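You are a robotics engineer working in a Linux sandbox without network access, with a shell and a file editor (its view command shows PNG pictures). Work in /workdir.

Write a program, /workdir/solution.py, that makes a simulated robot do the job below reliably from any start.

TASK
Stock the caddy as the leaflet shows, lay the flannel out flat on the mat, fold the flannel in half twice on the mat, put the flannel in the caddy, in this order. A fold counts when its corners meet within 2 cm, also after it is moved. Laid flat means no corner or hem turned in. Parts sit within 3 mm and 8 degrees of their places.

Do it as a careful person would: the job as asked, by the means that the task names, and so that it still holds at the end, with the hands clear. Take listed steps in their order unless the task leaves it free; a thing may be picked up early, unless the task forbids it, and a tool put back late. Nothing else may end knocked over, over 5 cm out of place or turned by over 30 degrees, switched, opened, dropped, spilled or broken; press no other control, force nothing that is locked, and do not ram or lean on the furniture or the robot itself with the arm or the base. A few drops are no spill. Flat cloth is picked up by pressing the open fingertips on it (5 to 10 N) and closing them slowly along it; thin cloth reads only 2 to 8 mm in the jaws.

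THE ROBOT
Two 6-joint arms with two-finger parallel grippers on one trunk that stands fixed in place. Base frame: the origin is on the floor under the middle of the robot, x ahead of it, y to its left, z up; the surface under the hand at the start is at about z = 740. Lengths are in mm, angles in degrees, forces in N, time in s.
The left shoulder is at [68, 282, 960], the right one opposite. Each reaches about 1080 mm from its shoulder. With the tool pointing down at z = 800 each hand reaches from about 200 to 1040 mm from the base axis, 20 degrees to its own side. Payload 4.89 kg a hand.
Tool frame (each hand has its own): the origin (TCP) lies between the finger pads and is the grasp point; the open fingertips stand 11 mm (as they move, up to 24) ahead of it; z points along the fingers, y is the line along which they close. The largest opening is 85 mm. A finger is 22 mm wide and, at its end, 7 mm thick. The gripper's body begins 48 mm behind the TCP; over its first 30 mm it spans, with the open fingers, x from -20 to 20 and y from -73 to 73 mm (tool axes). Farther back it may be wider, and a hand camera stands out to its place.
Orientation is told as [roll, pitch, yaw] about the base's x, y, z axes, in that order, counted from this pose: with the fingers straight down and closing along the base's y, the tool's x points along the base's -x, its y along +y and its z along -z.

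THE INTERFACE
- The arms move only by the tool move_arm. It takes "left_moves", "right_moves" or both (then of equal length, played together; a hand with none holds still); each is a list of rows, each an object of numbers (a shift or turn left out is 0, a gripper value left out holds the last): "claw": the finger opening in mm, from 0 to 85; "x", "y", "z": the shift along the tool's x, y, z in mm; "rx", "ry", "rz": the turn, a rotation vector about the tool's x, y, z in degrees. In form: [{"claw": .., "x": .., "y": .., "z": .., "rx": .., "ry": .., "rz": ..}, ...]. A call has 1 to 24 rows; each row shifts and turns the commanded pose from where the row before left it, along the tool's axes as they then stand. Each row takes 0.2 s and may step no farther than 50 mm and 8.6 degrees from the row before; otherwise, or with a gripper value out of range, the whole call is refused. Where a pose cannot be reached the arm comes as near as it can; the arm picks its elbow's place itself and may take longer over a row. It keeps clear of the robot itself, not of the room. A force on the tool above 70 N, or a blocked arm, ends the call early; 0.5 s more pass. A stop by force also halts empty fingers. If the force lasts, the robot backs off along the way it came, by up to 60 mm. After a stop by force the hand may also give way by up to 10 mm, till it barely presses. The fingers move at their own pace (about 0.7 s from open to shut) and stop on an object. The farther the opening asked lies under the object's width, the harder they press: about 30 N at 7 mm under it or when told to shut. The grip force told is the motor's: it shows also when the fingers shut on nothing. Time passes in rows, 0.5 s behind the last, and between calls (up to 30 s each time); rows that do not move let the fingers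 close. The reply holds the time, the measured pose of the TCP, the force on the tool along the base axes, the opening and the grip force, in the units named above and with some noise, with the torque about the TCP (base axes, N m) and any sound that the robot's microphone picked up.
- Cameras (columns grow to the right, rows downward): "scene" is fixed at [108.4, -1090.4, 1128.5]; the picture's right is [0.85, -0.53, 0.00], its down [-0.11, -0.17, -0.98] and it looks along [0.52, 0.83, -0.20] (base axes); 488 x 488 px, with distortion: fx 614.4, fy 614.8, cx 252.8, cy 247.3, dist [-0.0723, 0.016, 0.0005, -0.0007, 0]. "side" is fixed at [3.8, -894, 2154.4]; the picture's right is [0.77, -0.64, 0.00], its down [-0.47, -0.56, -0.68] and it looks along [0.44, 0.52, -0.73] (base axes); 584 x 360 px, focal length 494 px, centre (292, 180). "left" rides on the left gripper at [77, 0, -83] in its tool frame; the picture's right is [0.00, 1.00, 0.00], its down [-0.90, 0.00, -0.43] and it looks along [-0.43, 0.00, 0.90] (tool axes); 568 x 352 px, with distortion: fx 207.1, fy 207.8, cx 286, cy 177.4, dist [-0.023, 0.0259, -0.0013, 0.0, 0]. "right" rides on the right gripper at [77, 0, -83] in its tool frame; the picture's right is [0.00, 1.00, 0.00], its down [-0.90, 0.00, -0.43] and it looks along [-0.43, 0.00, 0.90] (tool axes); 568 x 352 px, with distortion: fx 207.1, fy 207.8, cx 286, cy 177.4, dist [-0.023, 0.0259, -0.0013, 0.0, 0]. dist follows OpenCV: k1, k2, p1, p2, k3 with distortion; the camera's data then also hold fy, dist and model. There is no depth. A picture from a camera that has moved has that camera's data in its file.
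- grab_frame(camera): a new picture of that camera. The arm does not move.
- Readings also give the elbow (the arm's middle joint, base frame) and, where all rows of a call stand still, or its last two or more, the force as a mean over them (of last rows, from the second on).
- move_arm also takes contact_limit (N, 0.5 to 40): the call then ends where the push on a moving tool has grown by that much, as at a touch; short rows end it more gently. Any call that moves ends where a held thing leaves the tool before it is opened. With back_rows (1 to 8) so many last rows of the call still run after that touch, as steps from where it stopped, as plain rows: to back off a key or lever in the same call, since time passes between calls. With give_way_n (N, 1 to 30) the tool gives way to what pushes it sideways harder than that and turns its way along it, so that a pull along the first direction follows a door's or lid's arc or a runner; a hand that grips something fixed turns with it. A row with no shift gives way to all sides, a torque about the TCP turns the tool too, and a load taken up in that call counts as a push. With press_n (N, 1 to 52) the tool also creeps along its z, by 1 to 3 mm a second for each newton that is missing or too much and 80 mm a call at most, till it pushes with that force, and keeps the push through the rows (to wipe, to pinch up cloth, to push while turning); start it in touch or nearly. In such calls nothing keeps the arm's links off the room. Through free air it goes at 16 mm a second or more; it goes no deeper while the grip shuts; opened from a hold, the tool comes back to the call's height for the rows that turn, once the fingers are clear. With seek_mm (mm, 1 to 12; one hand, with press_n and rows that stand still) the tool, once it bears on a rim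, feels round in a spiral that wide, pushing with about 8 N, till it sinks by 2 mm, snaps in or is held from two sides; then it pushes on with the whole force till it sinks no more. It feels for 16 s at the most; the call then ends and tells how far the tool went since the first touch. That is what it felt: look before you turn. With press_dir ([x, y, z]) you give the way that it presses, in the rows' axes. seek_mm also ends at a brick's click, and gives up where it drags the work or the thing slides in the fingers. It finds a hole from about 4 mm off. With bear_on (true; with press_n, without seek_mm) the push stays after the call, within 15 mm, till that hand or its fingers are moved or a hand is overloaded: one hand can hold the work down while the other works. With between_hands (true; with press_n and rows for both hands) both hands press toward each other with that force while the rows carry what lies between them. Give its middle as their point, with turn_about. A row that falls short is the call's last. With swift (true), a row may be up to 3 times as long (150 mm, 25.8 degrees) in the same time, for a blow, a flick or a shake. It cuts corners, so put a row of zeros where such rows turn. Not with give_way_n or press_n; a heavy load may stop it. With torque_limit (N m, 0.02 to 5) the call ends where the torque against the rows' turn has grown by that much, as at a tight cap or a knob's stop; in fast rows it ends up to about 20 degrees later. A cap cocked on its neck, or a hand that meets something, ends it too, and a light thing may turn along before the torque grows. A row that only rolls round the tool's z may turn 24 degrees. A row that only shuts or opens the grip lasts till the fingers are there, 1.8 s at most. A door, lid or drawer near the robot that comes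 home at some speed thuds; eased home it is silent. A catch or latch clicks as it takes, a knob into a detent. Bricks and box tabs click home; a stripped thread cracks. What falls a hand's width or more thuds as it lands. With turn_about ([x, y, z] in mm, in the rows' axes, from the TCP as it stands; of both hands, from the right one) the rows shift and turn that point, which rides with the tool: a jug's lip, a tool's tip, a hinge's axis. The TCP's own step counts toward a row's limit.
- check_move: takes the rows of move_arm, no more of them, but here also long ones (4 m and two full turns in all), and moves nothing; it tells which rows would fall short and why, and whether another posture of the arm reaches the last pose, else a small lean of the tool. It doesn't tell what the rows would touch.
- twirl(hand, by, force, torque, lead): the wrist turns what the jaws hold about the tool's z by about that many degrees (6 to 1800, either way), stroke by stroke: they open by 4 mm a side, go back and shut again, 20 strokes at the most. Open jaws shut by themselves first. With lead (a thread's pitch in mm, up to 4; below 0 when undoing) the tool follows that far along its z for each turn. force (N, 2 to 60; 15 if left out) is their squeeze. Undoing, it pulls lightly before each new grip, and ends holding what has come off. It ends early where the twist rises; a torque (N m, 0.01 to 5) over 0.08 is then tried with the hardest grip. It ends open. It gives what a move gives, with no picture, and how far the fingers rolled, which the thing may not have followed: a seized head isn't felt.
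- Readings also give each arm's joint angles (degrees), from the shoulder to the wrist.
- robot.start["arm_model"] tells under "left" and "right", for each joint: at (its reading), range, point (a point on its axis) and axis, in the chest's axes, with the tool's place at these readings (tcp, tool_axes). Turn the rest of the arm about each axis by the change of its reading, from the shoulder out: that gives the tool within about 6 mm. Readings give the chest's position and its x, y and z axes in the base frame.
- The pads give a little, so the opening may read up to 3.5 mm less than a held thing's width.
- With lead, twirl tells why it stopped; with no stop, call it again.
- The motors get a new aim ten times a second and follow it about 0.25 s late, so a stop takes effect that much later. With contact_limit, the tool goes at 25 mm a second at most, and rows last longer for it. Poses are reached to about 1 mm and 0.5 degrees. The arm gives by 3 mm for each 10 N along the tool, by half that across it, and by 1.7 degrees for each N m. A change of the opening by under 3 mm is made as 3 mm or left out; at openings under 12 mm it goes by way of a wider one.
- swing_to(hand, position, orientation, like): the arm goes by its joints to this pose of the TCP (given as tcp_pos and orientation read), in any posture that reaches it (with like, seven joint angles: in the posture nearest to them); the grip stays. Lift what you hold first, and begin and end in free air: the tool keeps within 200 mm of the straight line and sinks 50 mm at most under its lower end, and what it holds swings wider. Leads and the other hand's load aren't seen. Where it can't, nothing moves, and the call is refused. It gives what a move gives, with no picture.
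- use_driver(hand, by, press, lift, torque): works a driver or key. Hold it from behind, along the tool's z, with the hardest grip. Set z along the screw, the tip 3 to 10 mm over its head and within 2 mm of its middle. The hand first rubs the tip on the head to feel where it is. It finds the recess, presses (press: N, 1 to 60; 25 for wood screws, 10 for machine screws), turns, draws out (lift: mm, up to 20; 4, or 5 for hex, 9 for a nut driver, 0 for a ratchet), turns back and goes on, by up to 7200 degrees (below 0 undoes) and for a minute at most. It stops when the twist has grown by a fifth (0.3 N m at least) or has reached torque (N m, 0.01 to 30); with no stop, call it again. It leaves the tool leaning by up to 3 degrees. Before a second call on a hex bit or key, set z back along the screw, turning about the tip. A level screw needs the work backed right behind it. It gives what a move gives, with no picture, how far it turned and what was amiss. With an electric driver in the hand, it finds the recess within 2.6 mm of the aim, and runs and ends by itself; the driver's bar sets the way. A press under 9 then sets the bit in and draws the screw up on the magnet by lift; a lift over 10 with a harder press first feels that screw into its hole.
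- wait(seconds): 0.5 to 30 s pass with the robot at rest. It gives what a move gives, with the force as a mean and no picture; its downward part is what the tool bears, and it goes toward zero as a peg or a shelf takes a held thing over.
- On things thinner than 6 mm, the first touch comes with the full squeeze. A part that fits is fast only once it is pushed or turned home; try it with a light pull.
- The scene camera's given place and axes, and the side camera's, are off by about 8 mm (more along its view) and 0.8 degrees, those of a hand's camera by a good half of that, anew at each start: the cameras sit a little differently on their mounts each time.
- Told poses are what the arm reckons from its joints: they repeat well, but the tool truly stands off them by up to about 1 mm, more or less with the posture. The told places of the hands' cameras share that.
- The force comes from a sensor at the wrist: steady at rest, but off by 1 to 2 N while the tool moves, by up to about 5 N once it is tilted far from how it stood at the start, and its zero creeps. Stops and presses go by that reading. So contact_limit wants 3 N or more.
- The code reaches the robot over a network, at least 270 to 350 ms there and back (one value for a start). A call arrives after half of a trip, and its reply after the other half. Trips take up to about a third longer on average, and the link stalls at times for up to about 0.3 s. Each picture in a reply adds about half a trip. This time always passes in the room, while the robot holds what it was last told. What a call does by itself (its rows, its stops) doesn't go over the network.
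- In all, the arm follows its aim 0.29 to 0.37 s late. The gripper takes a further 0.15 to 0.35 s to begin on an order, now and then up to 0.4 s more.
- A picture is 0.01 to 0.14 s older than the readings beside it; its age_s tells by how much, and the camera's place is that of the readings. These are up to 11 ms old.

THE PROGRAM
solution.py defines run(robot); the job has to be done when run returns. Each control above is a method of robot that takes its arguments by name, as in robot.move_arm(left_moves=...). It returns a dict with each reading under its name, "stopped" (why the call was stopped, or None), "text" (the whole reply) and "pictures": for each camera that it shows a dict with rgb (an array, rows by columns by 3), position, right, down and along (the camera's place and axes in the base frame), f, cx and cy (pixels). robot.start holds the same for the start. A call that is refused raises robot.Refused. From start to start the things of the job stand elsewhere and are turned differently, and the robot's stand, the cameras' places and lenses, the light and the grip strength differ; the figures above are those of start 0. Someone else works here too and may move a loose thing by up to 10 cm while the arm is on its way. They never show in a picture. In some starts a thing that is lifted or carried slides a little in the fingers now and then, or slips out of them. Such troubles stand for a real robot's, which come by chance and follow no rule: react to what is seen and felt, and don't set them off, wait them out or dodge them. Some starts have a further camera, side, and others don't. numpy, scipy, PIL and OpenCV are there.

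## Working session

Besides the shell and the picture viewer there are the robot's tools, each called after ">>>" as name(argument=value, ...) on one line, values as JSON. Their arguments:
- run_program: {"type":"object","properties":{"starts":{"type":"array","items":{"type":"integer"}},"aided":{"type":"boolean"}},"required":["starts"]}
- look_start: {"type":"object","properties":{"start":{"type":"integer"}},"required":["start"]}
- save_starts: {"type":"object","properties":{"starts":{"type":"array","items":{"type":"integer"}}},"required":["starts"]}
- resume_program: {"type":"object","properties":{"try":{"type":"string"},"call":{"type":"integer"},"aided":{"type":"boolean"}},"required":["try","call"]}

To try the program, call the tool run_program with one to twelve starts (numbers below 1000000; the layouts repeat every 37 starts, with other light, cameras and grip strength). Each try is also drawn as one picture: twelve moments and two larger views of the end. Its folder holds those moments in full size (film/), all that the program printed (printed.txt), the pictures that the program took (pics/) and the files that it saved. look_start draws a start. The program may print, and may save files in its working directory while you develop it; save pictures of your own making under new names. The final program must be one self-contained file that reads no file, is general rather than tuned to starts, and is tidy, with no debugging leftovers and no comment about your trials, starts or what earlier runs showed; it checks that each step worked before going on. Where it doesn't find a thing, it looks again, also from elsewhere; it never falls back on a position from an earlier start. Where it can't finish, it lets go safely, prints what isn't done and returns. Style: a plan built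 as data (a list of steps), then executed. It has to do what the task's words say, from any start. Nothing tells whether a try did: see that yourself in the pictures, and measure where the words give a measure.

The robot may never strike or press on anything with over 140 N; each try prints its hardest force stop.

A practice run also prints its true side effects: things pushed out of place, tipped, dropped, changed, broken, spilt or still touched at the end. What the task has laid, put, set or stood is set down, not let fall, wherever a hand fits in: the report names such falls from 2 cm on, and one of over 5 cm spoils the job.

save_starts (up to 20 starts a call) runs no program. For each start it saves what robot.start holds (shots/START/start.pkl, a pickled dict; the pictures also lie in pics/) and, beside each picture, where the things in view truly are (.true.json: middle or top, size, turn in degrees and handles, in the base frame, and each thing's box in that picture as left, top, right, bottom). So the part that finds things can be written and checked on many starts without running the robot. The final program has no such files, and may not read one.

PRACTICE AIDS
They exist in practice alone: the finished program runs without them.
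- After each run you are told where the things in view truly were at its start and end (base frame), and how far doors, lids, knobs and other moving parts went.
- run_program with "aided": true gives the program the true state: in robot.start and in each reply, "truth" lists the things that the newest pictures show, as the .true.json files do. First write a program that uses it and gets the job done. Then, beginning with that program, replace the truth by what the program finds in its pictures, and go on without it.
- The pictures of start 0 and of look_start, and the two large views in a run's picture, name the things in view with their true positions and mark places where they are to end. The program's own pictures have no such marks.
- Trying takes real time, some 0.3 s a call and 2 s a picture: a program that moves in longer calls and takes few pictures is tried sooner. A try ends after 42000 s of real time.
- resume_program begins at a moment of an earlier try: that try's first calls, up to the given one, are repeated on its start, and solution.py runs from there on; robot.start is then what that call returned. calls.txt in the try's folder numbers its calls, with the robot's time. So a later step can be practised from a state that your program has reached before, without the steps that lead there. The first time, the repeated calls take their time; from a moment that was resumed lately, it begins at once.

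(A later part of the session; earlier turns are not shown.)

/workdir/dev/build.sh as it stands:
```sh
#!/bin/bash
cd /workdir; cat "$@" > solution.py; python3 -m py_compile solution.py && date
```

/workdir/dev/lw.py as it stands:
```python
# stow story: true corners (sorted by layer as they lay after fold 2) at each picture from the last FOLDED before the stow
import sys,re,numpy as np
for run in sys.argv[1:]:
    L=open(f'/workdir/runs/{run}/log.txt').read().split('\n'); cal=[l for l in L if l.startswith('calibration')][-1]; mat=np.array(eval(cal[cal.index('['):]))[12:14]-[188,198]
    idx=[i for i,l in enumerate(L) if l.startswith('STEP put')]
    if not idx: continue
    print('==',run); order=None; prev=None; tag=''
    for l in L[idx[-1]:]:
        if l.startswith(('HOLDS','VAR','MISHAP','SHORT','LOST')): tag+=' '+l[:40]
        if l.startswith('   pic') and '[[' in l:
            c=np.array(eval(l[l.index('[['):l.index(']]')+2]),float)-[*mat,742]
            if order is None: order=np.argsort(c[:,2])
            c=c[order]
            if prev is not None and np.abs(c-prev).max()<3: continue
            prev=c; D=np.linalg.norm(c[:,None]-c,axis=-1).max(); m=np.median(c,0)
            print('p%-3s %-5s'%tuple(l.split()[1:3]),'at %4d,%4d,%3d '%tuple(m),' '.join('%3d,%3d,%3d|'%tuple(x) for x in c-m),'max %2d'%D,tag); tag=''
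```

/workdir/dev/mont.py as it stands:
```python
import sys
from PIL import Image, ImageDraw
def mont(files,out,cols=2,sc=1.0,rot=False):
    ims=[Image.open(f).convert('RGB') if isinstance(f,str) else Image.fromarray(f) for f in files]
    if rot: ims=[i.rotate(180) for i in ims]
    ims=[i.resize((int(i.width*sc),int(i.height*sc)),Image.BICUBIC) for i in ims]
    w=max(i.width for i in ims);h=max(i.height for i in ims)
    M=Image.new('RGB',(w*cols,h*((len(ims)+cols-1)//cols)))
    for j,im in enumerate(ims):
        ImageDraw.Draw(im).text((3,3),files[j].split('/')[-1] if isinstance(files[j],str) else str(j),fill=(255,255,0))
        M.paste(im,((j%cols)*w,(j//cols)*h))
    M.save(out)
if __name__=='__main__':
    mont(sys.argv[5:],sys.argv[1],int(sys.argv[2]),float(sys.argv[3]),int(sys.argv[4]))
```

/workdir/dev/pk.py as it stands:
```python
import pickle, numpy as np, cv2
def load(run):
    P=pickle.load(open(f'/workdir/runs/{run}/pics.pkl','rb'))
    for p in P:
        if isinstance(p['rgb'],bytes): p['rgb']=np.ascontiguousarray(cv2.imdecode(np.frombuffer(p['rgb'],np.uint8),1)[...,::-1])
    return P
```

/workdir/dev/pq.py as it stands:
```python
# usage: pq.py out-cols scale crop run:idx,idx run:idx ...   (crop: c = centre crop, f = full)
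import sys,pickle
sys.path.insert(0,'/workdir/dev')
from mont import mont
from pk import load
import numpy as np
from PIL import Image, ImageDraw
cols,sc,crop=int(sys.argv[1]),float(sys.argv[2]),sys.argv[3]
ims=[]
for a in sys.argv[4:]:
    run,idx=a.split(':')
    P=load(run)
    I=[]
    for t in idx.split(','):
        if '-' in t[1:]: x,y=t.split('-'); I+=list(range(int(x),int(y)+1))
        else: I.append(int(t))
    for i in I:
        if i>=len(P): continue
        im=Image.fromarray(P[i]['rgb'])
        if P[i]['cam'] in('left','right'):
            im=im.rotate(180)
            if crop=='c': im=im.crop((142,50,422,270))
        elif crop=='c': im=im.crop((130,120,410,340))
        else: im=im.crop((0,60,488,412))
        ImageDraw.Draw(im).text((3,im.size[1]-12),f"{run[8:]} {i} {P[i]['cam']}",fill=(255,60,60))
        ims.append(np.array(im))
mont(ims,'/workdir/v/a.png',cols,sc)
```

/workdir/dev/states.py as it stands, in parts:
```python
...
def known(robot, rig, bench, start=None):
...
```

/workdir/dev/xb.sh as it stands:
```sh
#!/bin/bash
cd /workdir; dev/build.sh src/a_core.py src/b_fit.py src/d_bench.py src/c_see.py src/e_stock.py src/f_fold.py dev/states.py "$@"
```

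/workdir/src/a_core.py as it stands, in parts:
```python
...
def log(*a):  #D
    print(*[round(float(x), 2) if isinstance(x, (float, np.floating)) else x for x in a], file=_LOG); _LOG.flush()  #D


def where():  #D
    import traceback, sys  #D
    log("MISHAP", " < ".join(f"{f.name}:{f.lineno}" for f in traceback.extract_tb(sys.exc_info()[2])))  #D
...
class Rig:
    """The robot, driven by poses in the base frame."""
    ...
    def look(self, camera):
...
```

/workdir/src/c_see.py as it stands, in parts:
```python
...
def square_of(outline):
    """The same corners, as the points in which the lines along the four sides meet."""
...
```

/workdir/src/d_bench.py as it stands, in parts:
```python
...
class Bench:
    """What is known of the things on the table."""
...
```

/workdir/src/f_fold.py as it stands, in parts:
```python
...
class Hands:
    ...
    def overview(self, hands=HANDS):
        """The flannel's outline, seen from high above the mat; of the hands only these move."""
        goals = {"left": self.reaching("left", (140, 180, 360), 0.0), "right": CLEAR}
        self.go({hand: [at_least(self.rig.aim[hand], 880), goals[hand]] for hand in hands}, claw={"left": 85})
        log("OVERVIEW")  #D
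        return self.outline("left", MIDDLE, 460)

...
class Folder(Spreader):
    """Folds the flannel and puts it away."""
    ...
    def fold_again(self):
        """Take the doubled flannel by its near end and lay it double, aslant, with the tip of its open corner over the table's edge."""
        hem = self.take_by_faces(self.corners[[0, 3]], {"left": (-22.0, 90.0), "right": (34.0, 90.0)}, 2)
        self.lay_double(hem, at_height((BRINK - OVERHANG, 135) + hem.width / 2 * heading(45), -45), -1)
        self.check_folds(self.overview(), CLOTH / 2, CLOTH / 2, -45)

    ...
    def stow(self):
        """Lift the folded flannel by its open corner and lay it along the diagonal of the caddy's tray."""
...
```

```bash
cd /workdir && sed -i 's/^LAY_PACKET = .*/LAY_PACKET = ((192, 255, 15), (192, 225, 15), (192, 206, 15), (180, 184, 18), (138, 155, 25), (68, 96, 32), (24, 50, 35), (0, 22, 35))/' src/f_fold.py && cat > dev/exp22.py <<'EOF'

_lower = Folder.lower_hem


def lower(self, *a):
    self.rig.look("scene")
    return _lower(self, *a)


Folder.lower_hem = lower


def run(robot):
    rig, bench = Rig(robot), Bench()
    folder = Folder(rig, bench)
    try:
        known(robot, rig, bench, 8)
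        folder.corners = square_of(folder.overview())
        log("STEP fold the flannel in half again", rig.reading["t"])
        folder.fold_again()
        log("STEP put the flannel in the caddy", rig.reading["t"])
        folder.stow()
    except (Mishap, Failed, robot.Refused):
        where()
        log(__import__("sys").exc_info()[1])
        rig.look("scene")
    finally:
        pickle.dump(_PICS, open("pics.pkl", "wb"))
EOF
dev/xb.sh dev/exp22.py
```

```text
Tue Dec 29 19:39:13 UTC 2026
```

>>> resume_program(try="043_start8", call=124, aided=true)

```text
start 8: the program ran to its end; ended at 414 s after 65 calls; force stops 0; side effects: none; picture: runs/057_start8/film.png
truly, at the start (base frame, mm): red compound stick middle [827.0, -92.0, 771.0], turned -80.0 degrees; green compound stick middle [737.0, -181.0, 771.0], turned -111.0 degrees; white compound stick middle [885.0, -123.0, 771.0], turned 94.0 degrees; felt drum middle [794.0, -160.0, 754.0], turned 139.0 degrees; felt drum middle [881.0, -254.0, 754.0], turned 50.0 degrees; polish pot middle [786.0, -233.0, 764.0], turned -90.0 degrees; flannel middle [879.0, 391.0, 764.0], its own corners [[884.0, 495.0, 754.0], [864.0, 398.0, 743.0], [881.0, 261.0, 743.0], [936.0, 411.0, 743.0]], 18% lying open; mat top [833.0, 405.0, 742.0], turned -90.0 degrees; caddy top [781.0, 60.0, 746.0], turned -90.0 degrees; polishing caddy middle [813.0, 60.0, 764.0], turned -90.0 degrees
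truly, at the end (base frame, mm): red compound stick middle [827.0, -92.0, 771.0], turned -80.0 degrees; green compound stick middle [737.0, -181.0, 771.0], turned -111.0 degrees; white compound stick middle [885.0, -123.0, 771.0], turned 94.0 degrees; felt drum middle [794.0, -160.0, 754.0], turned 139.0 degrees; felt drum middle [881.0, -254.0, 754.0], turned 50.0 degrees; polish pot middle [786.0, -233.0, 764.0], turned -90.0 degrees; flannel middle [780.0, 58.0, 753.0], its own corners [[705.0, 130.0, 753.0], [709.0, 140.0, 751.0], [700.0, 132.0, 750.0], [708.0, 128.0, 755.0]], 25% lying open; mat top [833.0, 405.0, 742.0], turned -90.0 degrees; caddy top [781.0, 60.0, 746.0], turned -90.0 degrees; polishing caddy middle [813.0, 60.0, 764.0], turned -90.0 degrees; caddy leaflet middle [1186.0, 94.0, 873.0], turned -87.0 degrees
```

```bash
cd /workdir; cut -c1-230 runs/057_start8/log.txt | grep -v "^   t" ; python dev/lw.py 057_start8
```

```text
calibration 1 [0, 0, 0, 0, 0, 0, 0, 0, 0, 0, 0, 0, 832.27, 404.19, 0.08]
OVERVIEW
   pic 0 left [[593, 257, 736], [909, 245, 743], [908, 250, 748], [595, 260, 738]] 755.0 0.5
STEP fold the flannel in half again 282.9
   pic 1 left [[593, 257, 736], [909, 245, 743], [908, 250, 748], [595, 260, 738]] 755.0 0.5
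ENDS [-55.   49.4] [-56.  202.4]
HOLDS faces 2.3 2.8
   pic 2 left [[599, 256, 758], [909, 245, 743], [908, 251, 748], [597, 262, 761]] 761.0 0.5
   pic 3 right [[599, 256, 758], [909, 245, 743], [908, 251, 748], [597, 262, 761]] 761.0 0.5
BITES [28. 29.] 153.0
   pic 4 scene [[728, 209, 915], [599, 332, 743], [601, 319, 741], [731, 214, 918]] 918.0 0.33
   pic 5 right [[634, 304, 825], [600, 332, 743], [601, 319, 741], [637, 307, 828]] 828.0 0.27
   pic 6 left [[634, 303, 825], [600, 332, 743], [601, 319, 741], [638, 307, 828]] 828.0 0.27
LOWER [-47.5 121. ] [ 60.7 235.2] [np.float64(3.2), np.float64(1.0)]
   pic 7 left [[615, 314, 780], [600, 332, 743], [601, 320, 741], [618, 318, 783]] 783.0 0.27
   pic 8 right [[615, 314, 780], [600, 332, 743], [601, 320, 741], [618, 318, 783]] 783.0 0.27
OVERVIEW
   pic 9 left [[600, 327, 749], [599, 332, 743], [601, 319, 741], [604, 329, 750]] 760.0 0.27
FOLDED [163.5 163.4 163.3 156.1] [4.1 4.  4.  2.8] [[-47.0, 123.0], [71.0, 9.0], [181.0, 130.0], [59.0, 238.0]]
STEP put the flannel in the caddy 332.4
OVERVIEW
   pic 10 left [[600, 327, 749], [599, 332, 743], [601, 319, 741], [604, 329, 750]] 760.0 0.27
FOLDED [163.2 163.3 163.2 156.3] [4.8 4.8 4.8 3.8] [[-47.0, 122.0], [71.0, 9.0], [181.0, 130.0], [59.0, 238.0]]
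HOLDS faces 3.9
   pic 11 left [[603, 326, 762], [603, 331, 761], [605, 319, 758], [605, 328, 761]] 762.0 0.26
   pic 12 scene [[714, 325, 1012], [712, 330, 1013], [713, 318, 1010], [715, 327, 1011]] 1013.0 0.09
   pic 13 left [[655, 352, 765], [657, 358, 763], [657, 345, 762], [657, 354, 765]] 775.0 0.24
HOLDS rest 20.0
   pic 14 left [[657, 352, 771], [657, 358, 768], [658, 345, 766], [659, 354, 771]] 775.0 0.25
HOLDS rest 3.7
   pic 15 left [[655, 352, 766], [655, 359, 765], [657, 346, 763], [657, 354, 766]] 775.0 0.24
   pic 16 left [[713, 121, 777], [718, 128, 776], [710, 118, 774], [715, 122, 777]] 777.0 0.25
STOWED
   pic 17 right [[705, 129, 755], [709, 140, 752], [700, 132, 750], [708, 128, 756]] 768.0 0.25
FOLDED [157.6 149.  155.5 164.8] [5.2 5.7 9.2 9.2] [[-71.0, -85.0], [86.0, -73.0], [75.0, 76.0], [-80.0, 80.0]]
   ASTRAY right [-0.3  0.  -5.9 -0.2  0.1 -0. ] ["right joints allow a turn about the tool's z of: [100.0, -250.0]"]
STOWED
   pic 18 right [[705, 130, 753], [709, 140, 751], [700, 132, 750], [708, 128, 755]] 768.0 0.25
FOLDED [155.9 148.7 157.5 165. ] [4.2 5.1 9.3 9.3] [[-70.0, -85.0], [85.0, -73.0], [76.0, 76.0], [-81.0, 80.0]]
== 057_start8
p10  left  at  -43, 121,  4    0, -9, -5|  -1,  4, -3|   0, -1,  3|   3,  1,  4| max 13 
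p11  left  at  -40, 120, 19    1, -8, -3|  -1,  4,  0|  -1, -1,  1|   1,  1,  0| max 12  HOLDS faces 3.9
p12  scene at   69, 119,269    0, -8, -1|  -1,  4,  1|   0, -1,  0|   1,  1,  0| max 12 
p13  left  at   12, 146, 22    0, -8, -2|   0,  5, -1|  -2, -1,  1|   0,  1,  1| max 13 
p14  left  at   13, 146, 27    0, -8, -3|   0,  5, -1|   0, -1,  1|   1,  1,  1| max 13  HOLDS rest 20.0
p15  left  at   11, 146, 23    1, -7, -2|  -1,  6,  0|  -1, -1,  0|   1,  1,  0| max 13  HOLDS rest 3.7
p16  left  at   69, -84, 34   -4, -3, -2|   4,  6,  0|  -1,  0,  0|   1,  0,  0| max 12 
p17  right at   62, -75, 11   -6,  1, -3|   2,  9, -1|  -1, -1,  1|   1, -2,  2| max 12 
```

View /workdir/runs/057_start8/film.png

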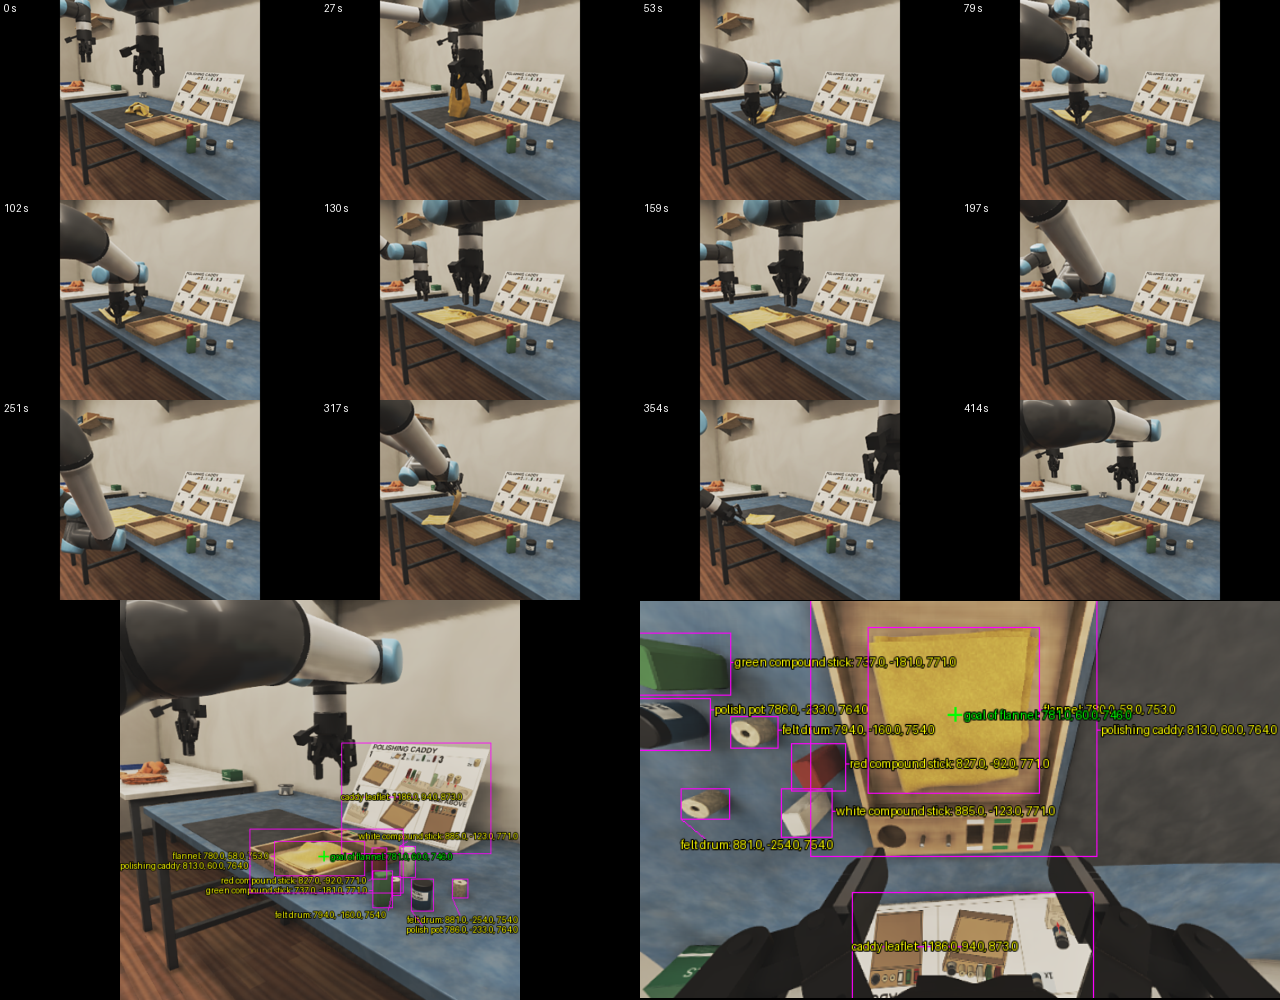

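```bash
cd /workdir/dev && python pq.py 4 0.6 f 057_start8:4,5,6,9,11,12,13,14,16,17,18 2>&1 | tail -3; cd ..; for r in runs/055_start*; do echo $(basename $r) $(grep "^STEP" $r/log.txt | awk '{print $NF}' | tr '\n' ' ') end $(grep "^   t" $r/log.txt | tail -1 | awk '{print $2}'); done
```

```text
055_start12 0.0 30.0 81.1 171.2 200.6 230.2 258.6 301.2 301.2 927.7 1035.1 1095.5 1110.1 1168.3 end 1171.7
055_start15 0.0 29.9 84.6 154.5 226.8 260.9 288.4 343.9 343.9 655.7 734.2 788.5 800.1 844.0 1210.2 1285.3 end 1308.5
055_start16 0.0 27.6 72.4 160.8 192.0 225.5 257.9 302.0 302.0 619.6 691.7 743.7 757.8 813.7 end 817.1
055_start17 0.0 32.8 80.8 112.4 145.2 191.4 237.1 279.4 279.4 1064.1 1137.0 1189.5 1203.1 1250.2 end 1269.5
055_start18 0.0 26.2 73.0 100.5 132.0 165.5 195.9 237.4 237.4 771.1 853.5 903.7 917.5 972.2 end 976.6
055_start21 0.0 28.7 78.3 106.8 137.1 174.9 205.9 247.7 247.7 617.6 721.0 783.7 797.0 820.2 1107.7 1182.4 1244.8 1258.1 1297.7 end 1314.9
055_start22 0.0 30.4 80.1 111.5 141.7 176.5 209.4 250.9 250.9 552.2 642.8 704.0 718.0 765.7 1187.2 1325.5 1388.8 1402.9 1448.5 end 1467.5
055_start23 0.0 29.6 81.9 110.8 146.9 177.8 211.7 252.7 252.7 679.9 792.2 850.9 865.0 921.6 end 926.0
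055_start25 0.0 30.2 78.8 107.8 137.2 170.2 216.6 255.8 255.8 702.6 784.0 841.4 854.9 898.6 end 1219.4
055_start26 0.0 30.2 80.3 167.2 200.3 229.7 260.1 308.0 308.0 689.4 786.6 846.5 861.2 882.3 end 1257.6
055_start8 0.0 32.2 80.3 108.8 141.3 176.8 215.2 257.4 257.4 626.5 703.4 763.0 774.6 832.8 end 837.0
055_start9 0.0 33.5 144.2 235.6 265.8 296.9 346.4 389.7 389.7 742.8 849.8 908.2 922.6 978.9 end 982.9
```

View /workdir/v/a.png

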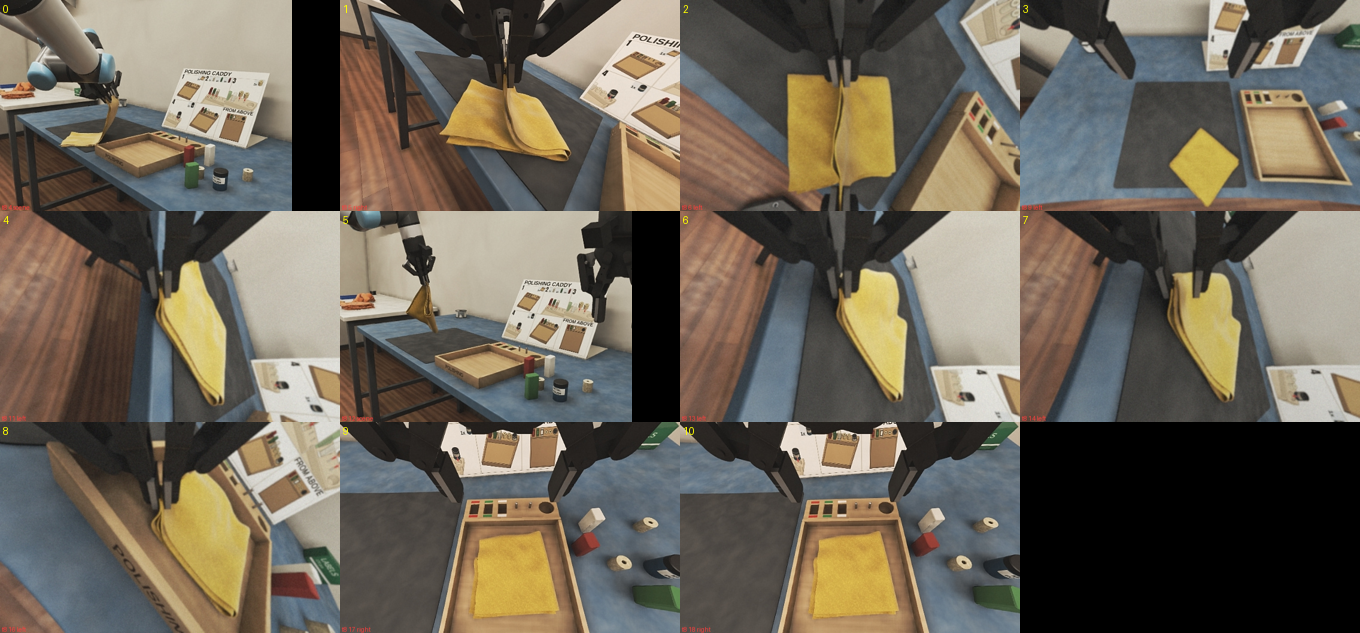

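```bash
cd /workdir && cat src/e_stock.py
```

```text
# ---------------------------------------------------------------- planning grasps

JAW_PLAY, RELEASE_PLAY = 12.0, 4.0
TILTS = (0, 8, 16, 24, 32, 45, 58, 90)
REGRASP_SPOT = (-50.0, 0.0)


class Hold(NamedTuple):
    """How a hand holds a part: the tool's frame in the part's frame, and the width between the pads."""
    hand: str
    grip: np.ndarray
    width: float

    def pose(self, part_frame):
        return pose_of(part_frame @ self.grip)


class Goal(NamedTuple):
    """Where a part is to be set down: a spot of the caddy, the level of its foot, its stance and the rim it has to pass."""
    spot: tuple
    level: float
    stance: int
    rim: float

    def place(self, bench):
        return bench.in_caddy(self.spot) + [0, 0, -90 * (self.stance > 0)]


@lru_cache
def hand_points(width, play):
    """Points on the outside of the gripper and its camera, in the tool's frame."""
    tip, inner = tip_ahead(width), (width + play) / 2
    profile = ((0, 7, 11), (6, 10, 7), (11, 13.5, 7), (20, 7, 11), (25, 13.5, 7), (38, 15, 14), (48, 22, 14))
    points = [(x, y, tip - back) for back, thick, half in profile for x in (-half, 0, half) for y in (inner, inner + thick)]
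    points += [(x, y, z) for x in (-20, 0, 20) for y in np.linspace(0, 52 + inner / 2, 6) for z in (-48, -78)]
    points += [(x, y, -110) for x, y in 45 * heading(np.arange(0, 181, 30)).T]
    points += [(84 + x, y, -90 + z) for x, z in 26 * heading(np.arange(0, 360, 45)).T for y in (0, 20)]
    return np.vstack([points, np.array(points) * [1, -1, 1]])


def clearance(points, blocks):
    return min([points[:, 2].min() - TABLE] + [np.maximum(block.gap(points), points[:, 2] - block.top).min() for block in blocks])


def grips(kind):
    """The ways to grip a part, apart from its symmetry: merit, the tool's frame in the part's, width."""
    for tilt, sign, side in itertools.product(TILTS, (1, -1), range(2 - kind.round)):
        for depth in ((19.0, 14.0, 9.0) if tilt < 90 else (kind.size[2] / 2,)) * (tilt > 0 or sign > 0):
            axes, width = turn_matrix("z", 90 * side) @ lean_matrix((sign * tilt, 0)) @ TOOL_DOWN, kind.size[1 - side]
            past_axis = 6.0 * (kind.round or tilt == 90) * at_height(axes[:2, 2], 0)
            tips = (kind.size[2] / 2 - depth) * UP + past_axis
            yield 0.6 * min(depth, 19), frame(tips - tip_ahead(width) * axes[:, 2], axes), width


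def symmetries(kind):
    """The turns after which a part looks the same, but for the pot's label."""
    flips = (0,) if kind is POT else (0, 180)
    spins = np.arange(0, 360, 10 if kind.round else 180)
    return [frame(np.zeros(3), turn_matrix("z", spin) @ turn_matrix("x", flip)) for flip in flips for spin in spins]


def pose_merit(hand, tool, width, play, blocks):
    """How good it is to have the tool there; minus infinity if it cannot be."""
    if abs(tool[2, 1]) > 0.05 or tool[2, 2] > -0.5:
        return -np.inf
    q = pose_of(tool)
    postures = [Posture(hand, shifted(q, rise * UP)) for rise in (0, 100)]
    if abs(q[5]) > 135 or postures[0].wrist[0] > 950 or not all(posture.fine(12) for posture in postures):
        return -np.inf
    room, tilt = clearance(np.vstack([carried(tool, hand_points(width, play)), postures[0].underside()]), blocks), norm(q[3:5])
    if room < -1.5:
        return -np.inf
    return 3 * min(room, 6) + 0.2 * min(room, 20) - 15 * (room < 0) - abs(q[5]) / 45 - 0.1 * tilt - (tilt / 18) ** 2


def plan_carry(bench, part, goal):
    """The best hold that suits both the part's place and the goal, and the part's frame at the goal in the caddy's frame."""
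    blocks = bench.blocks(part) + [Block(bench.caddy, CADDY_SIZE, TRAY_FLOOR), Block(bench.mat, MAT_SIZE, MAT_TOP)]
    end, turns = part.kind.frame(goal.place(bench), goal.level, goal.stance), symmetries(part.kind)
    labelled = part.kind is POT and part.stance == 0
    label_turned = np.where(labelled & ~np.eye(len(turns), dtype=bool), np.inf if goal.spot == part.seat else 12.0, 0.0)
    best = (-np.inf, None)
    for (bonus, grip, width), hand in itertools.product(grips(part.kind), HANDS[::-1]):
        puts = [bonus + pose_merit(hand, end @ turn @ grip, width, RELEASE_PLAY, blocks) for turn in turns]
        if max(puts) + 22 > best[0]:
            merits = np.add.outer([pose_merit(hand, part.frame @ turn @ grip, width, JAW_PLAY, blocks) for turn in turns], puts) - label_turned
            if merits.max() > best[0]:
                pick, put = (turns[k] for k in np.unravel_index(merits.argmax(), merits.shape))
                best = (merits.max(), (Hold(hand, pick @ grip, width), np.linalg.inv(level_frame(bench.caddy)) @ end @ put @ pick.T))
    return best[1]


def plan_route(bench, part):
    """The next goal of a part, with its plan: the seat, or else the tray, from where a new hold brings it further; None if no hold suits.

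    A pot that lies is stood up in the tray first, where its label can be read."""
    seat = Goal(part.seat, part.kind.seat_level, 0, PIN_TOP if part.kind is DRUM else RACK_TOP)
    standing, lying = (Goal(REGRASP_SPOT, TRAY_FLOOR, stance, TRAY_FLOOR) for stance in (0, part.stance))
    for goal in (standing, seat, lying) if part.kind is POT and part.stance else (seat, standing, lying):
        plan = plan_carry(bench, part, goal)
        if plan:
            return goal, *plan
    return None


def way_out(bench, part):
    """The shift along the ground that takes the part farthest from its neighbours."""
    ways = 40 * heading(np.arange(0, 360, 15)).T
    stops = part.place[:2] + np.array([0.2, 0.6, 1.0])[:, None, None] * ways
    room = np.min([block.gap(stops) for block in bench.blocks(part)], axis=0)
    return ways[np.minimum(room, 60).sum(axis=0).argmax()]


def cruise_height(bench, part, hold, start, end):
    """The least height of the TCP at which hand and part pass clear of everything between the two poses."""
    points = np.vstack([hand_points(hold.width, 0.0), carried(np.linalg.inv(hold.grip), part.kind.shape()[:, :3])])
    way = [start + share * (end - start) for share in np.linspace(0, 1, 25)]
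    swept, blocks = np.vstack([at_height(q, 0) + points @ tool_axes(q).T for q in way]), bench.blocks(part)
    tops = np.max([np.where(block.gap(swept) < 12, block.top, TRAY_FLOOR) for block in blocks], axis=0)
    return max((tops - swept[:, 2]).max() + 12, end[2])


# ---------------------------------------------------------------- stocking

PARKED = {"left": pose((640, 480, 1000)), "right": pose((640, -420, 1000))}
SURVEY_MIDDLES = {"left": (730.0, 250.0), "right": (730.0, -170.0)}
SURVEY_STATIONS = (((0, 0, 1000), 0, (0, 0)), ((20, -90, 960), 55, (0, 18)), ((110, -30, 940), 100, (8, 0)), ((-70, 0, 930), 0, (32, 0)),
                   ((20, 90, 960), -55, (0, -18)), ((110, 30, 940), -100, (8, 0)), ((60, 0, 960), 0, (-15, 0)))
PART_RANGE = ((830.0, -150.0), (290.0, 480.0))
SAFE_FOOT = TABLE + 85
PECKS = ((0, 0), (2.4, 0), (-2.4, 0), (0, 2), (0, -2), (0, 0), (4.8, 0), (-4.8, 0))
SEAT_NAMES = ("the first stick", "the second stick", "the third stick", "the first drum", "the second drum", "the pot")
RING = np.vstack([1.1 * heading(np.arange(0, 361, 45)).T, (0, 0)])


def nearer_hand(spot):
    return "right" if spot[1] < 60 else "left"


class Stocker:
    """Finds the things on the table and puts the parts into the caddy."""

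    def __init__(self, rig, bench):
        self.rig, self.bench = rig, bench

    def tour(self, offset=(0.0, 0.0)):
        """Pictures of the table from all round."""
        views = []
        self.rig.move({hand: [at_least(self.rig.aim[hand], 930)] for hand in HANDS}, claw=dict.fromkeys(HANDS, 85))
        for point, yaw, lean in SURVEY_STATIONS:
            self.rig.move({hand: [pose(at_height(np.add(SURVEY_MIDDLES[hand], offset), 0) + point, yaw, lean)] for hand in HANDS})
            views += [self.rig.look(hand) for hand in HANDS]
        return views

    def survey(self):
        """Calibrate the cameras, and find mat, caddy and parts."""
        rig, bench = self.rig, self.bench
        for offset in ((0, 0), (-40, 70), (-40, -70)):
            views = self.tour(offset)
            fingers = [FingerView([view for view in views if view.hand == hand]) for hand in HANDS]
            places = [footprint(views, size) for size in (MAT_SIZE, CADDY_SIZE)]
            found = all(place is not None for place in places) and calibrate(views, fingers, *places)
            if found:
                rig.mounts, bench.mat, bench.caddy = found
                rig.eyes = {view.hand: view.told for view in fingers}
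                for view in views:
                    view.mount(rig.mounts[view.hand])
                bench.learn_table(views)
                bench.read_rack(views)
                for part in bench.parts:
                    bench.search(part, views, *PART_RANGE)
                return
        raise Failed("the mat and the caddy were not found")

    def make_room(self, hand):
        """Park the other hand."""
        other = HANDS[1 - HANDS.index(hand)]
        if norm(self.rig.aim[other] - PARKED[other]) > 10:
            self.rig.move({other: [at_least(self.rig.aim[other], 930), PARKED[other]]})

    def look_round(self, spot):
        """Three pictures of a spot of the table, from different sides."""
        hand, views = nearer_hand(spot), []
        self.make_room(hand)
        for yaw in (-60.0, 0.0, 60.0):
            q = leant_to_reach(hand, at_height(spot[:2] - 50 * heading(yaw), 920), yaw)
            self.rig.move({hand: [at_least(self.rig.aim[hand], 900), q]}, claw={hand: 85})
            views.append(self.rig.look(hand))
        return views

    def find_caddy(self, views):
        """Bring the caddy's place up to date, also if it has been moved."""
        bench = self.bench
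        if not bench.refit_caddy(views, bench.part_blocks(None)):
            views = self.tour()
            place = footprint(views, CADDY_SIZE)
            if place is None or not bench.refit_caddy(views, [], place):
                raise Failed("the caddy was not found")

    def find_part(self, part):
        """Look for a part that is not where it was: first round that place, then all over the table."""
        last, part.place, part.seated = part.place, None, False
        if last is not None and self.bench.search(part, self.look_round(last), last, (170, 170)):
            return
        views = self.tour()
        self.find_caddy(views)
        if not self.bench.search(part, views, *PART_RANGE):
            raise Failed(f"the {part.kind.name} was not found")

    def holds(self, hold):
        return -4.5 < self.rig.opening(hold.hand) - hold.width < 2.5

    def release(self, hand, opening):
        self.rig.grip({hand: [opening]})
        self.rig.move({hand: [shifted(self.rig.aim[hand], 12 * UP), at_least(self.rig.aim[hand], 870)]})

    def pick(self, part, hold):
        """Take the part; returns the hold as the camera measures it."""
        rig, bench, hand, views = self.rig, self.bench, hold.hand, []
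        self.make_room(hand)
        for rise, least in ((95, 880), (42, 838)):
            seen, over = part.place, at_least(shifted(hold.pose(part.frame), rise * UP), least)
            rig.move({hand: [over] if views else [at_least(rig.aim[hand], least), over]}, claw={hand: 85})
            views.append(rig.look(hand))
            if not bench.refit(part, views) or norm(part.place[:2] - seen[:2]) > 8:
                raise Mishap
        q = hold.pose(part.frame)
        rig.grip({hand: [hold.width + JAW_PLAY]})
        rig.move({hand: [shifted(q, min(27.0, part.block.top - part.level) * UP)]})
        blocked = rig.move({hand: [q]}, contact_limit=5.0) and rig.pose(hand)[2] - q[2] > 5
        if not blocked:
            rig.grip({hand: [0]})
        if blocked or not self.holds(hold):
            self.release(hand, hold.width + JAW_PLAY)
            raise Mishap
        miss = np.linalg.inv(part.frame @ hold.grip) @ rig.tool(hand)
        rig.look(hand)  #D
        log("   miss", miss[:3, 3].round(2).tolist(), np.degrees(miss[0, 2]))  #D
        return hold._replace(grip=hold.grip @ frame(miss[:3, 3] * [1, 0, 1], turn_matrix("y", np.degrees(miss[0, 2]))))

    def carry(self, part, hold, path, **options):
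        """Move the held part, and make sure that it is still there."""
        self.rig.move({hold.hand: path}, **options)
        if not self.holds(hold):
            part.place = self.rig.aim[hold.hand][:3].copy()
            self.release(hold.hand, hold.width + JAW_PLAY)
            raise Mishap

    def put_back(self, part, hold):
        """Set the held part down where it came from."""
        home = hold.pose(part.frame)
        height = home[2] + SAFE_FOOT - part.level
        self.carry(part, hold, [at_least(self.rig.aim[hold.hand], height), at_least(home, height), shifted(home, 15 * UP)])
        self.carry(part, hold, [shifted(home, -3 * UP)], contact_limit=4.0)
        self.release(hold.hand, hold.width + JAW_PLAY)

    def put(self, part, hold, goal, end):
        """Carry the held part to the goal, where its frame in the caddy's is to be end, and set it down."""
        rig, bench, hand = self.rig, self.bench, hold.hand

        def aim(rise, ahead=0.0, aside=0.0):
            q = hold.pose(level_frame(bench.caddy) @ end)
            return shifted(q, at_height(ahead * heading(q[5]) + aside * heading(q[5] + 90), rise))

        def sees_caddy(near=None):
            view = rig.look(hand)
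            blocks = bench.part_blocks(part) + [part.kind.block_round(view.tool @ np.linalg.inv(hold.grip))]
            return bench.refit_caddy([view], blocks, near=near)

        def short():
            return rig.pose(hand)[2] - aim(0)[2]

        entry = goal.rim - goal.level + 9
        height = cruise_height(bench, part, hold, rig.aim[hand], aim(entry))
        self.carry(part, hold, [at_least(rig.aim[hand], height), at_least(aim(0), height)], step=40)
        if not sees_caddy():
            log("CADDY LOST")  #D
            self.put_back(part, hold)
            self.find_caddy(self.tour())
            raise Mishap
        self.carry(part, hold, [at_least(aim(0), height), aim(entry)], step=30)
        for count, offset in enumerate(PECKS):
            if count % 5 == 0:
                sees_caddy(goal.spot)
            over = aim(max(entry, short()), *offset)
            self.carry(part, hold, [over, aim(-3, *offset)], contact_limit=4.0)
            log("SHORT", short(), offset, rig.force(hand), rig.reading[hand + "_wrist_torque"])  #D
            if short() > 10:
                self.carry(part, hold, [aim(short(), *spot) for spot in RING + offset], press_n=5.0, press_dir=downward(over))
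                log("SHORT ring", short())  #D
            if 2 < short() < 17:
                self.carry(part, hold, [aim(-3, *offset)], contact_limit=8.0)
                log("SHORT+", short())  #D
            if short() < 10:
                break
            self.carry(part, hold, [shifted(rig.aim[hand], 5 * UP)])
        else:
            self.put_back(part, hold)
            raise Mishap
        rig.look(hand)  #D
        self.release(hand, hold.width + RELEASE_PLAY)
        part.place, part.level, part.stance, part.seated = goal.place(bench), goal.level, goal.stance, goal.spot == part.seat
        rig.grip({hand: [85]})
        if not self.rests(part, [rig.look(hand)]) and not self.rests(part, self.look_round(part.place)):
            log("NOT SEEN")  #D
            raise Mishap

    def nudge(self, part):
        """Drag a part that no hold suits into the open, under the shut fingertips."""
        rig, hand, way = self.rig, nearer_hand(part.place), at_height(way_out(self.bench, part), 0)
        top = leant_to_reach(hand, at_height(part.place, part.block.top), 0.0, tip_ahead(0.0))
        log("NUDGE", part.kind.name, part.place, part.stance, way)  #D
        self.make_room(hand)
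        if not rig.move({hand: [at_least(rig.aim[hand], 900), at_least(top, 900), shifted(top, 15 * UP)]}, claw={hand: 0}):
            rig.move({hand: [shifted(top, -3 * UP)]}, contact_limit=3.0)
            rig.move({hand: [shifted(rig.aim[hand], way)]}, step=6, press_n=4.0, press_dir=downward(top))
        rig.move({hand: [at_least(rig.aim[hand], 870)]})

    def rests(self, part, views):
        """Whether the pictures show the part where it was set down."""
        bench = self.bench
        bench.refit_caddy(views, bench.part_blocks(None))
        quality, place, _ = bench.match(part, views, part.place, part.stance)
        log("check", quality, (place - part.place)[:2])  #D
        return quality > 0.55 and norm((place - part.place)[:2]) < (3 if part.seated else 8)

    def stock(self, part, attempts):
        """Seat one part."""
        lost = part.place is None
        for _ in range(attempts):
            if lost:
                self.find_part(part)
            if part.kind is POT and part.stance == 0:
                views = self.look_round(part.place)
                self.bench.refit(part, views)
                self.bench.read_label(part, views)
            route = plan_route(self.bench, part)
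            if route is None:
                self.nudge(part)
                lost = True
                continue
            goal, hold, end = route
            log("STOCK", part.kind.name, part.place, part.stance, goal, hold.hand, hold.pose(part.frame), hold.pose(level_frame(self.bench.caddy) @ end))  #D
            try:
                self.put(part, self.pick(part, hold), goal, end)
                lost = False
            except Mishap:
                where()  #D
                lost = True
            if part.seated:
                return
        raise Failed(f"the {part.kind.name} could not be seated")

    def try_to_stock(self, index):
        """Seat this part; if that fails it waits until the others are out of its way."""
        with suppress(Failed):
            self.stock(self.bench.parts[index], 6)

    def stock_the_rest(self):
        for part in self.bench.parts:
            if not part.seated:
                self.find_part(part)
                self.stock(part, 6)

    def revisit(self):
        self.find_caddy(self.look_round(self.bench.caddy))
```

```bash
cd /workdir && cat src/b_fit.py; python dev/ls.py 056_start0 056_start18 2>&1 | cut -c1-170
```

```text
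# ---------------------------------------------------------------- fitting shapes to pictures
# A shape is an array with a row for each point on its edges: the point, the edge's direction, the normals of the two
# faces that meet there, and whether the edge shows also when both of them face the camera.

def edge(start, end, spacing, first, second, crease=False):
    along = np.subtract(end, start)
    count = int(round(norm(along) / spacing))
    points = start + np.outer((np.arange(count) + 0.5) / max(count, 1), along)
    return np.column_stack([points, np.tile([*unit(along), *first, *second, crease], (count, 1))])


def prism(corners, bottom, top, spacing, crease=False):
    """The upright prism over a polygon that runs anticlockwise."""
    ends = np.roll(corners, -1, axis=0)
    normals = [at_height(-across(unit(b - a)), 0) for a, b in zip(corners, ends)]
    edges = []
    for k, (a, b) in enumerate(zip(corners, ends)):
        edges += [edge(at_height(a, top), at_height(b, top), spacing, UP, normals[k], crease),
                  edge(at_height(a, bottom), at_height(b, bottom), spacing, -UP, normals[k]),
                  edge(at_height(a, bottom), at_height(a, top), 1.5 * spacing, normals[k - 1], normals[k])]
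    return np.vstack(edges)


def rectangle(middle, size, chamfer):
    x, y = np.array(size) / 2
    return middle + np.array([(x, chamfer - y), (x, y - chamfer), (x - chamfer, y), (chamfer - x, y),
                              (-x, y - chamfer), (-x, chamfer - y), (chamfer - x, -y), (x - chamfer, -y)])


def circle(diameter):
    return 0.503 * diameter * heading(np.arange(0, 360, 15)).T


def marking(corners, z):
    """The border of a patch, or of a hole, in a level surface."""
    shape = prism(corners, z - 1, z, 4.0, crease=True)
    shape[:, 9:12] *= -1
    return shape[shape[:, 8] == 1]


def placed(points, place):
    """Plane points given in a thing's own frame, in the base frame."""
    return place[:2] + np.asarray(points, float) @ np.array([heading(place[2]), heading(place[2] + 90)])


class Block(NamedTuple):
    """The room that a thing takes up: an upright box, grown sideways by the rounding."""
    place: np.ndarray
    size: tuple
    top: float
    rounding: float = 0.0
    bottom: float = 0.0

    def local(self, points):
        return (points[..., :2] - self.place[:2]) @ np.array([heading(self.place[2]), heading(self.place[2] + 90)]).T

    def gap(self, points):
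        """How far the points lie outside its footprint (negative inside)."""
        beyond = np.abs(self.local(points)) - np.array(self.size) / 2
        return norm(np.maximum(beyond, 0)) + np.minimum(beyond.max(axis=-1), 0) - self.rounding

    def hides(self, eye, points):
        half = np.array(self.size) / 2 + self.rounding
        start = np.concatenate([self.local(points), points[..., 2:]], axis=-1)
        ray = at_height(self.local(eye), eye[2]) - start + 1e-6
        low, high = (np.array([*-half, self.bottom]) - start) / ray, (np.array([*half, self.top - 0.5]) - start) / ray
        return np.maximum(np.minimum(low, high).max(axis=-1), 0) < np.maximum(low, high).min(axis=-1)


def in_sight(view, points, blocks):
    shown = view.shows(points)
    for block in blocks:
        shown &= ~block.hides(view.position, points)
    return shown


def visible_edges(view, shape, own, blocks):
    """The part of a shape, which stands in the frame own, that shows as edges in this view."""
    toward = carried(np.linalg.inv(own), view.position) - shape[:, :3]
    first, second = ((toward * shape[:, k:k + 3]).sum(axis=1) > 0 for k in (6, 9))
    shape = shape[(first != second) | (first & (shape[:, 12] > 0))]
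    return shape[in_sight(view, carried(own, shape[:, :3]), blocks)]


def find_edges(view, shape, own, search):
    """For each edge point: the nearby edge in the picture, the direction across it, and how clear it is (0 to 1)."""
    pixels = view.project(carried(own, shape[:, :3]))
    along, outward = (view.project(carried(own, shape[:, :3] + shape[:, k:k + 3])) - pixels for k in (3, 9))
    crossing = across(along.T).T / np.maximum(norm(along), 1e-9)[:, None]
    crossing *= np.sign((crossing * outward).sum(axis=1, keepdims=True))
    steps = np.arange(-search - 1, search + 1.1, 0.5)
    strength = view.edge_strength((pixels[:, None] + steps[:, None] * crossing[:, None]).astype(np.float32))
    best = np.clip(np.argmax(strength * np.exp(-0.5 * (steps / search) ** 2), axis=1), 1, len(steps) - 2)
    before, peak, after = (strength[np.arange(len(best)), best + k] for k in (-1, 0, 1))
    offset = steps[best] + 0.5 * np.clip(0.5 * (after - before) / np.maximum(2 * peak - before - after, 1e-6), -1, 1)
    return pixels + offset[:, None] * crossing, crossing, np.clip(peak - 0.6, 0, 1) * (np.abs(offset) < search)


def fit(sights, start, spread, searches, blocks=()):
    """Tune the values until the shapes lie on the pictures' edges; sights(values) lists (view, shape, frame).

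    Returns the values and the share of the visible points that met an edge."""
    values, spread = np.array(start, float), np.array(spread, float)

    def misses(trial):
        pixels = np.vstack([view.project(carried(own, shape[:, :3])) for (view, _, own), shape in zip(sights(trial), shown)])
        return np.clip(((pixels - goals) * crossings).sum(axis=1), -25, 25)

    for search in searches:
        shown = [visible_edges(*sight, blocks) for sight in sights(values)]
        marks = [find_edges(view, shape, own, search) for (view, _, own), shape in zip(sights(values), shown) if len(shape)]
        if sum(map(len, shown)) < 10:
            return values, 0.0
        goals, crossings, weights = map(np.concatenate, zip(*marks))
        values = optimize.least_squares(lambda trial: np.concatenate([weights * misses(trial), (trial - start) / spread]),
                                        values, loss="cauchy", f_scale=search / 4, x_scale=spread, max_nfev=12).x
    return values, np.mean(weights * (np.abs(misses(values)) < 1.0))


class Silhouette(View):
    """A view that tells for each pixel how surely (0 to 1) it lies outside a thing."""

    def __init__(self, view, outside):
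        self.__dict__.update(vars(view))
        self.outside = np.clip(outside, 0, 1).astype(np.float32)

    def edge_strength(self, lines):
        return np.maximum(40 * slopes(self.outside, lines), 0)


class FingerView(View):
    """The mean of a hand's pictures, in which only its fingers stay sharp; places are in the tool's frame."""

    def __init__(self, views):
        self.__dict__.update(vars(views[0]))
        self.rgb = 80 * np.log(np.mean([view.rgb for view in views], axis=0) + 20)
        eyes = np.array([np.linalg.inv(view.tool) @ view.told for view in views])
        self.told = frame(eyes[:, :3, 3].mean(axis=0), Rotation.from_matrix(eyes[:, :3, :3]).mean().as_matrix())

    def shows(self, points):
        return np.ones(len(points), bool)

    def pads(self):
        """The outline of both finger pads against the background."""
        inner, tip, half = self.opening / 2 - 0.9, tip_ahead(self.opening) - 0.3, 9.4
        lines = (((-half, inner, tip - 27), (-half, inner, tip - 4), 2.0), ((-7.5, inner, tip), (7.5, inner, tip), 1.25),
                 ((half, inner + 1, tip), (half, inner + 2, tip), 0.17))
        return np.vstack([edge(np.multiply(a, mirror), np.multiply(b, mirror), spacing, UP, -UP)
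                          for a, b, spacing in lines for mirror in ((1, 1, 1), (1, -1, 1))])
== 056_start0
         [lay ]
  10 p0    195, 287,  9|  122, 224,  1|   46, 109,  1|  177, 185,  2| 0.18 HEM 188.92 0.19 12.22
         hL0.4 hL3.6 T341 hL2.9 T357 hL4.0 T412 hR3.2 triangle hL2.2 edge
 226 p12    53,  41,  9|  224,  31,  5|  242, 310, 16|   49, 342,  1| 0.64 HEM 302.4 0.66 8.96
         hF2.2,8.6 fling
 308 p20    24,  44, 11|  290,  59,  1|  311, 338,  7|    7, 352,  1| 0.96 FLAT? 1.0 [311.9 297.9 320.7 323.1] 12.7 [11.7 15.2 14.5 3. ]
         hR2.2 hL2.5 edge
 360 p23    65,  19,  7|  220,  37, 10|  243, 339,  3|   65, 319,  2| 0.71 HEM 302.21 0.75 5.83
         hF3.2,2.2 fling
 456 p32    11,  31,  1|  321,  60,  1|  296, 373,  5|   22, 329, 13| 0.98 FLAT? 1.01 [321.8 316.1 298.5 315.8] 6.83 [ 7.5 7.7 3.3 14.2]
         hR2.9 hL0.0 hL2.9 edge
 513 p36    75,  22,  9|  233,  40, 10|  211, 340, 12|   43, 329,  1| 0.65 HEM 304.26 0.69 8.16
         !spread
== 056_start18
         [lay ]
  12 p0    288, 324,  9|  207, 270,  1|  130, 174,  1|  257, 219,  1| 0.18 HEM 167.3 0.2 23.94
         hL3.2 T356 hL2.4 T384 hL3.6 T329 hL2.8 T353 hL3.2 T409 hR3.2 triangle hL2.4 edge
 284 p15   242,  41,  1|  117,  64, 15|   25, 324,  8|  238, 338,  2| 0.56 HEM 265.49 0.6 30.21
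         hR0.8 hR3.6 hL2.4 edge
 342 p19    91,   5,  9|  234,  41, 15|  234, 308,  3|   88, 317,  4| 0.63 HEM 310.17 0.66 14.42
         hR3.2 hL1.5 edge
 393 p22    98,  53, 16|  231,  38,  6|  233, 343,  3|   60, 333,  1| 0.7 HEM 286.78 0.75 7.07
         hF2.8,2.4 fling
 486 p31    15,  58, 12|  308,  37,  2|  300, 353,  8|   10, 338,  3| 0.95 FLAT? 0.99 [313. 313.5 295.6 315.2] 3.37 [15.7 4. 0.8 6.6]
         !spread
```

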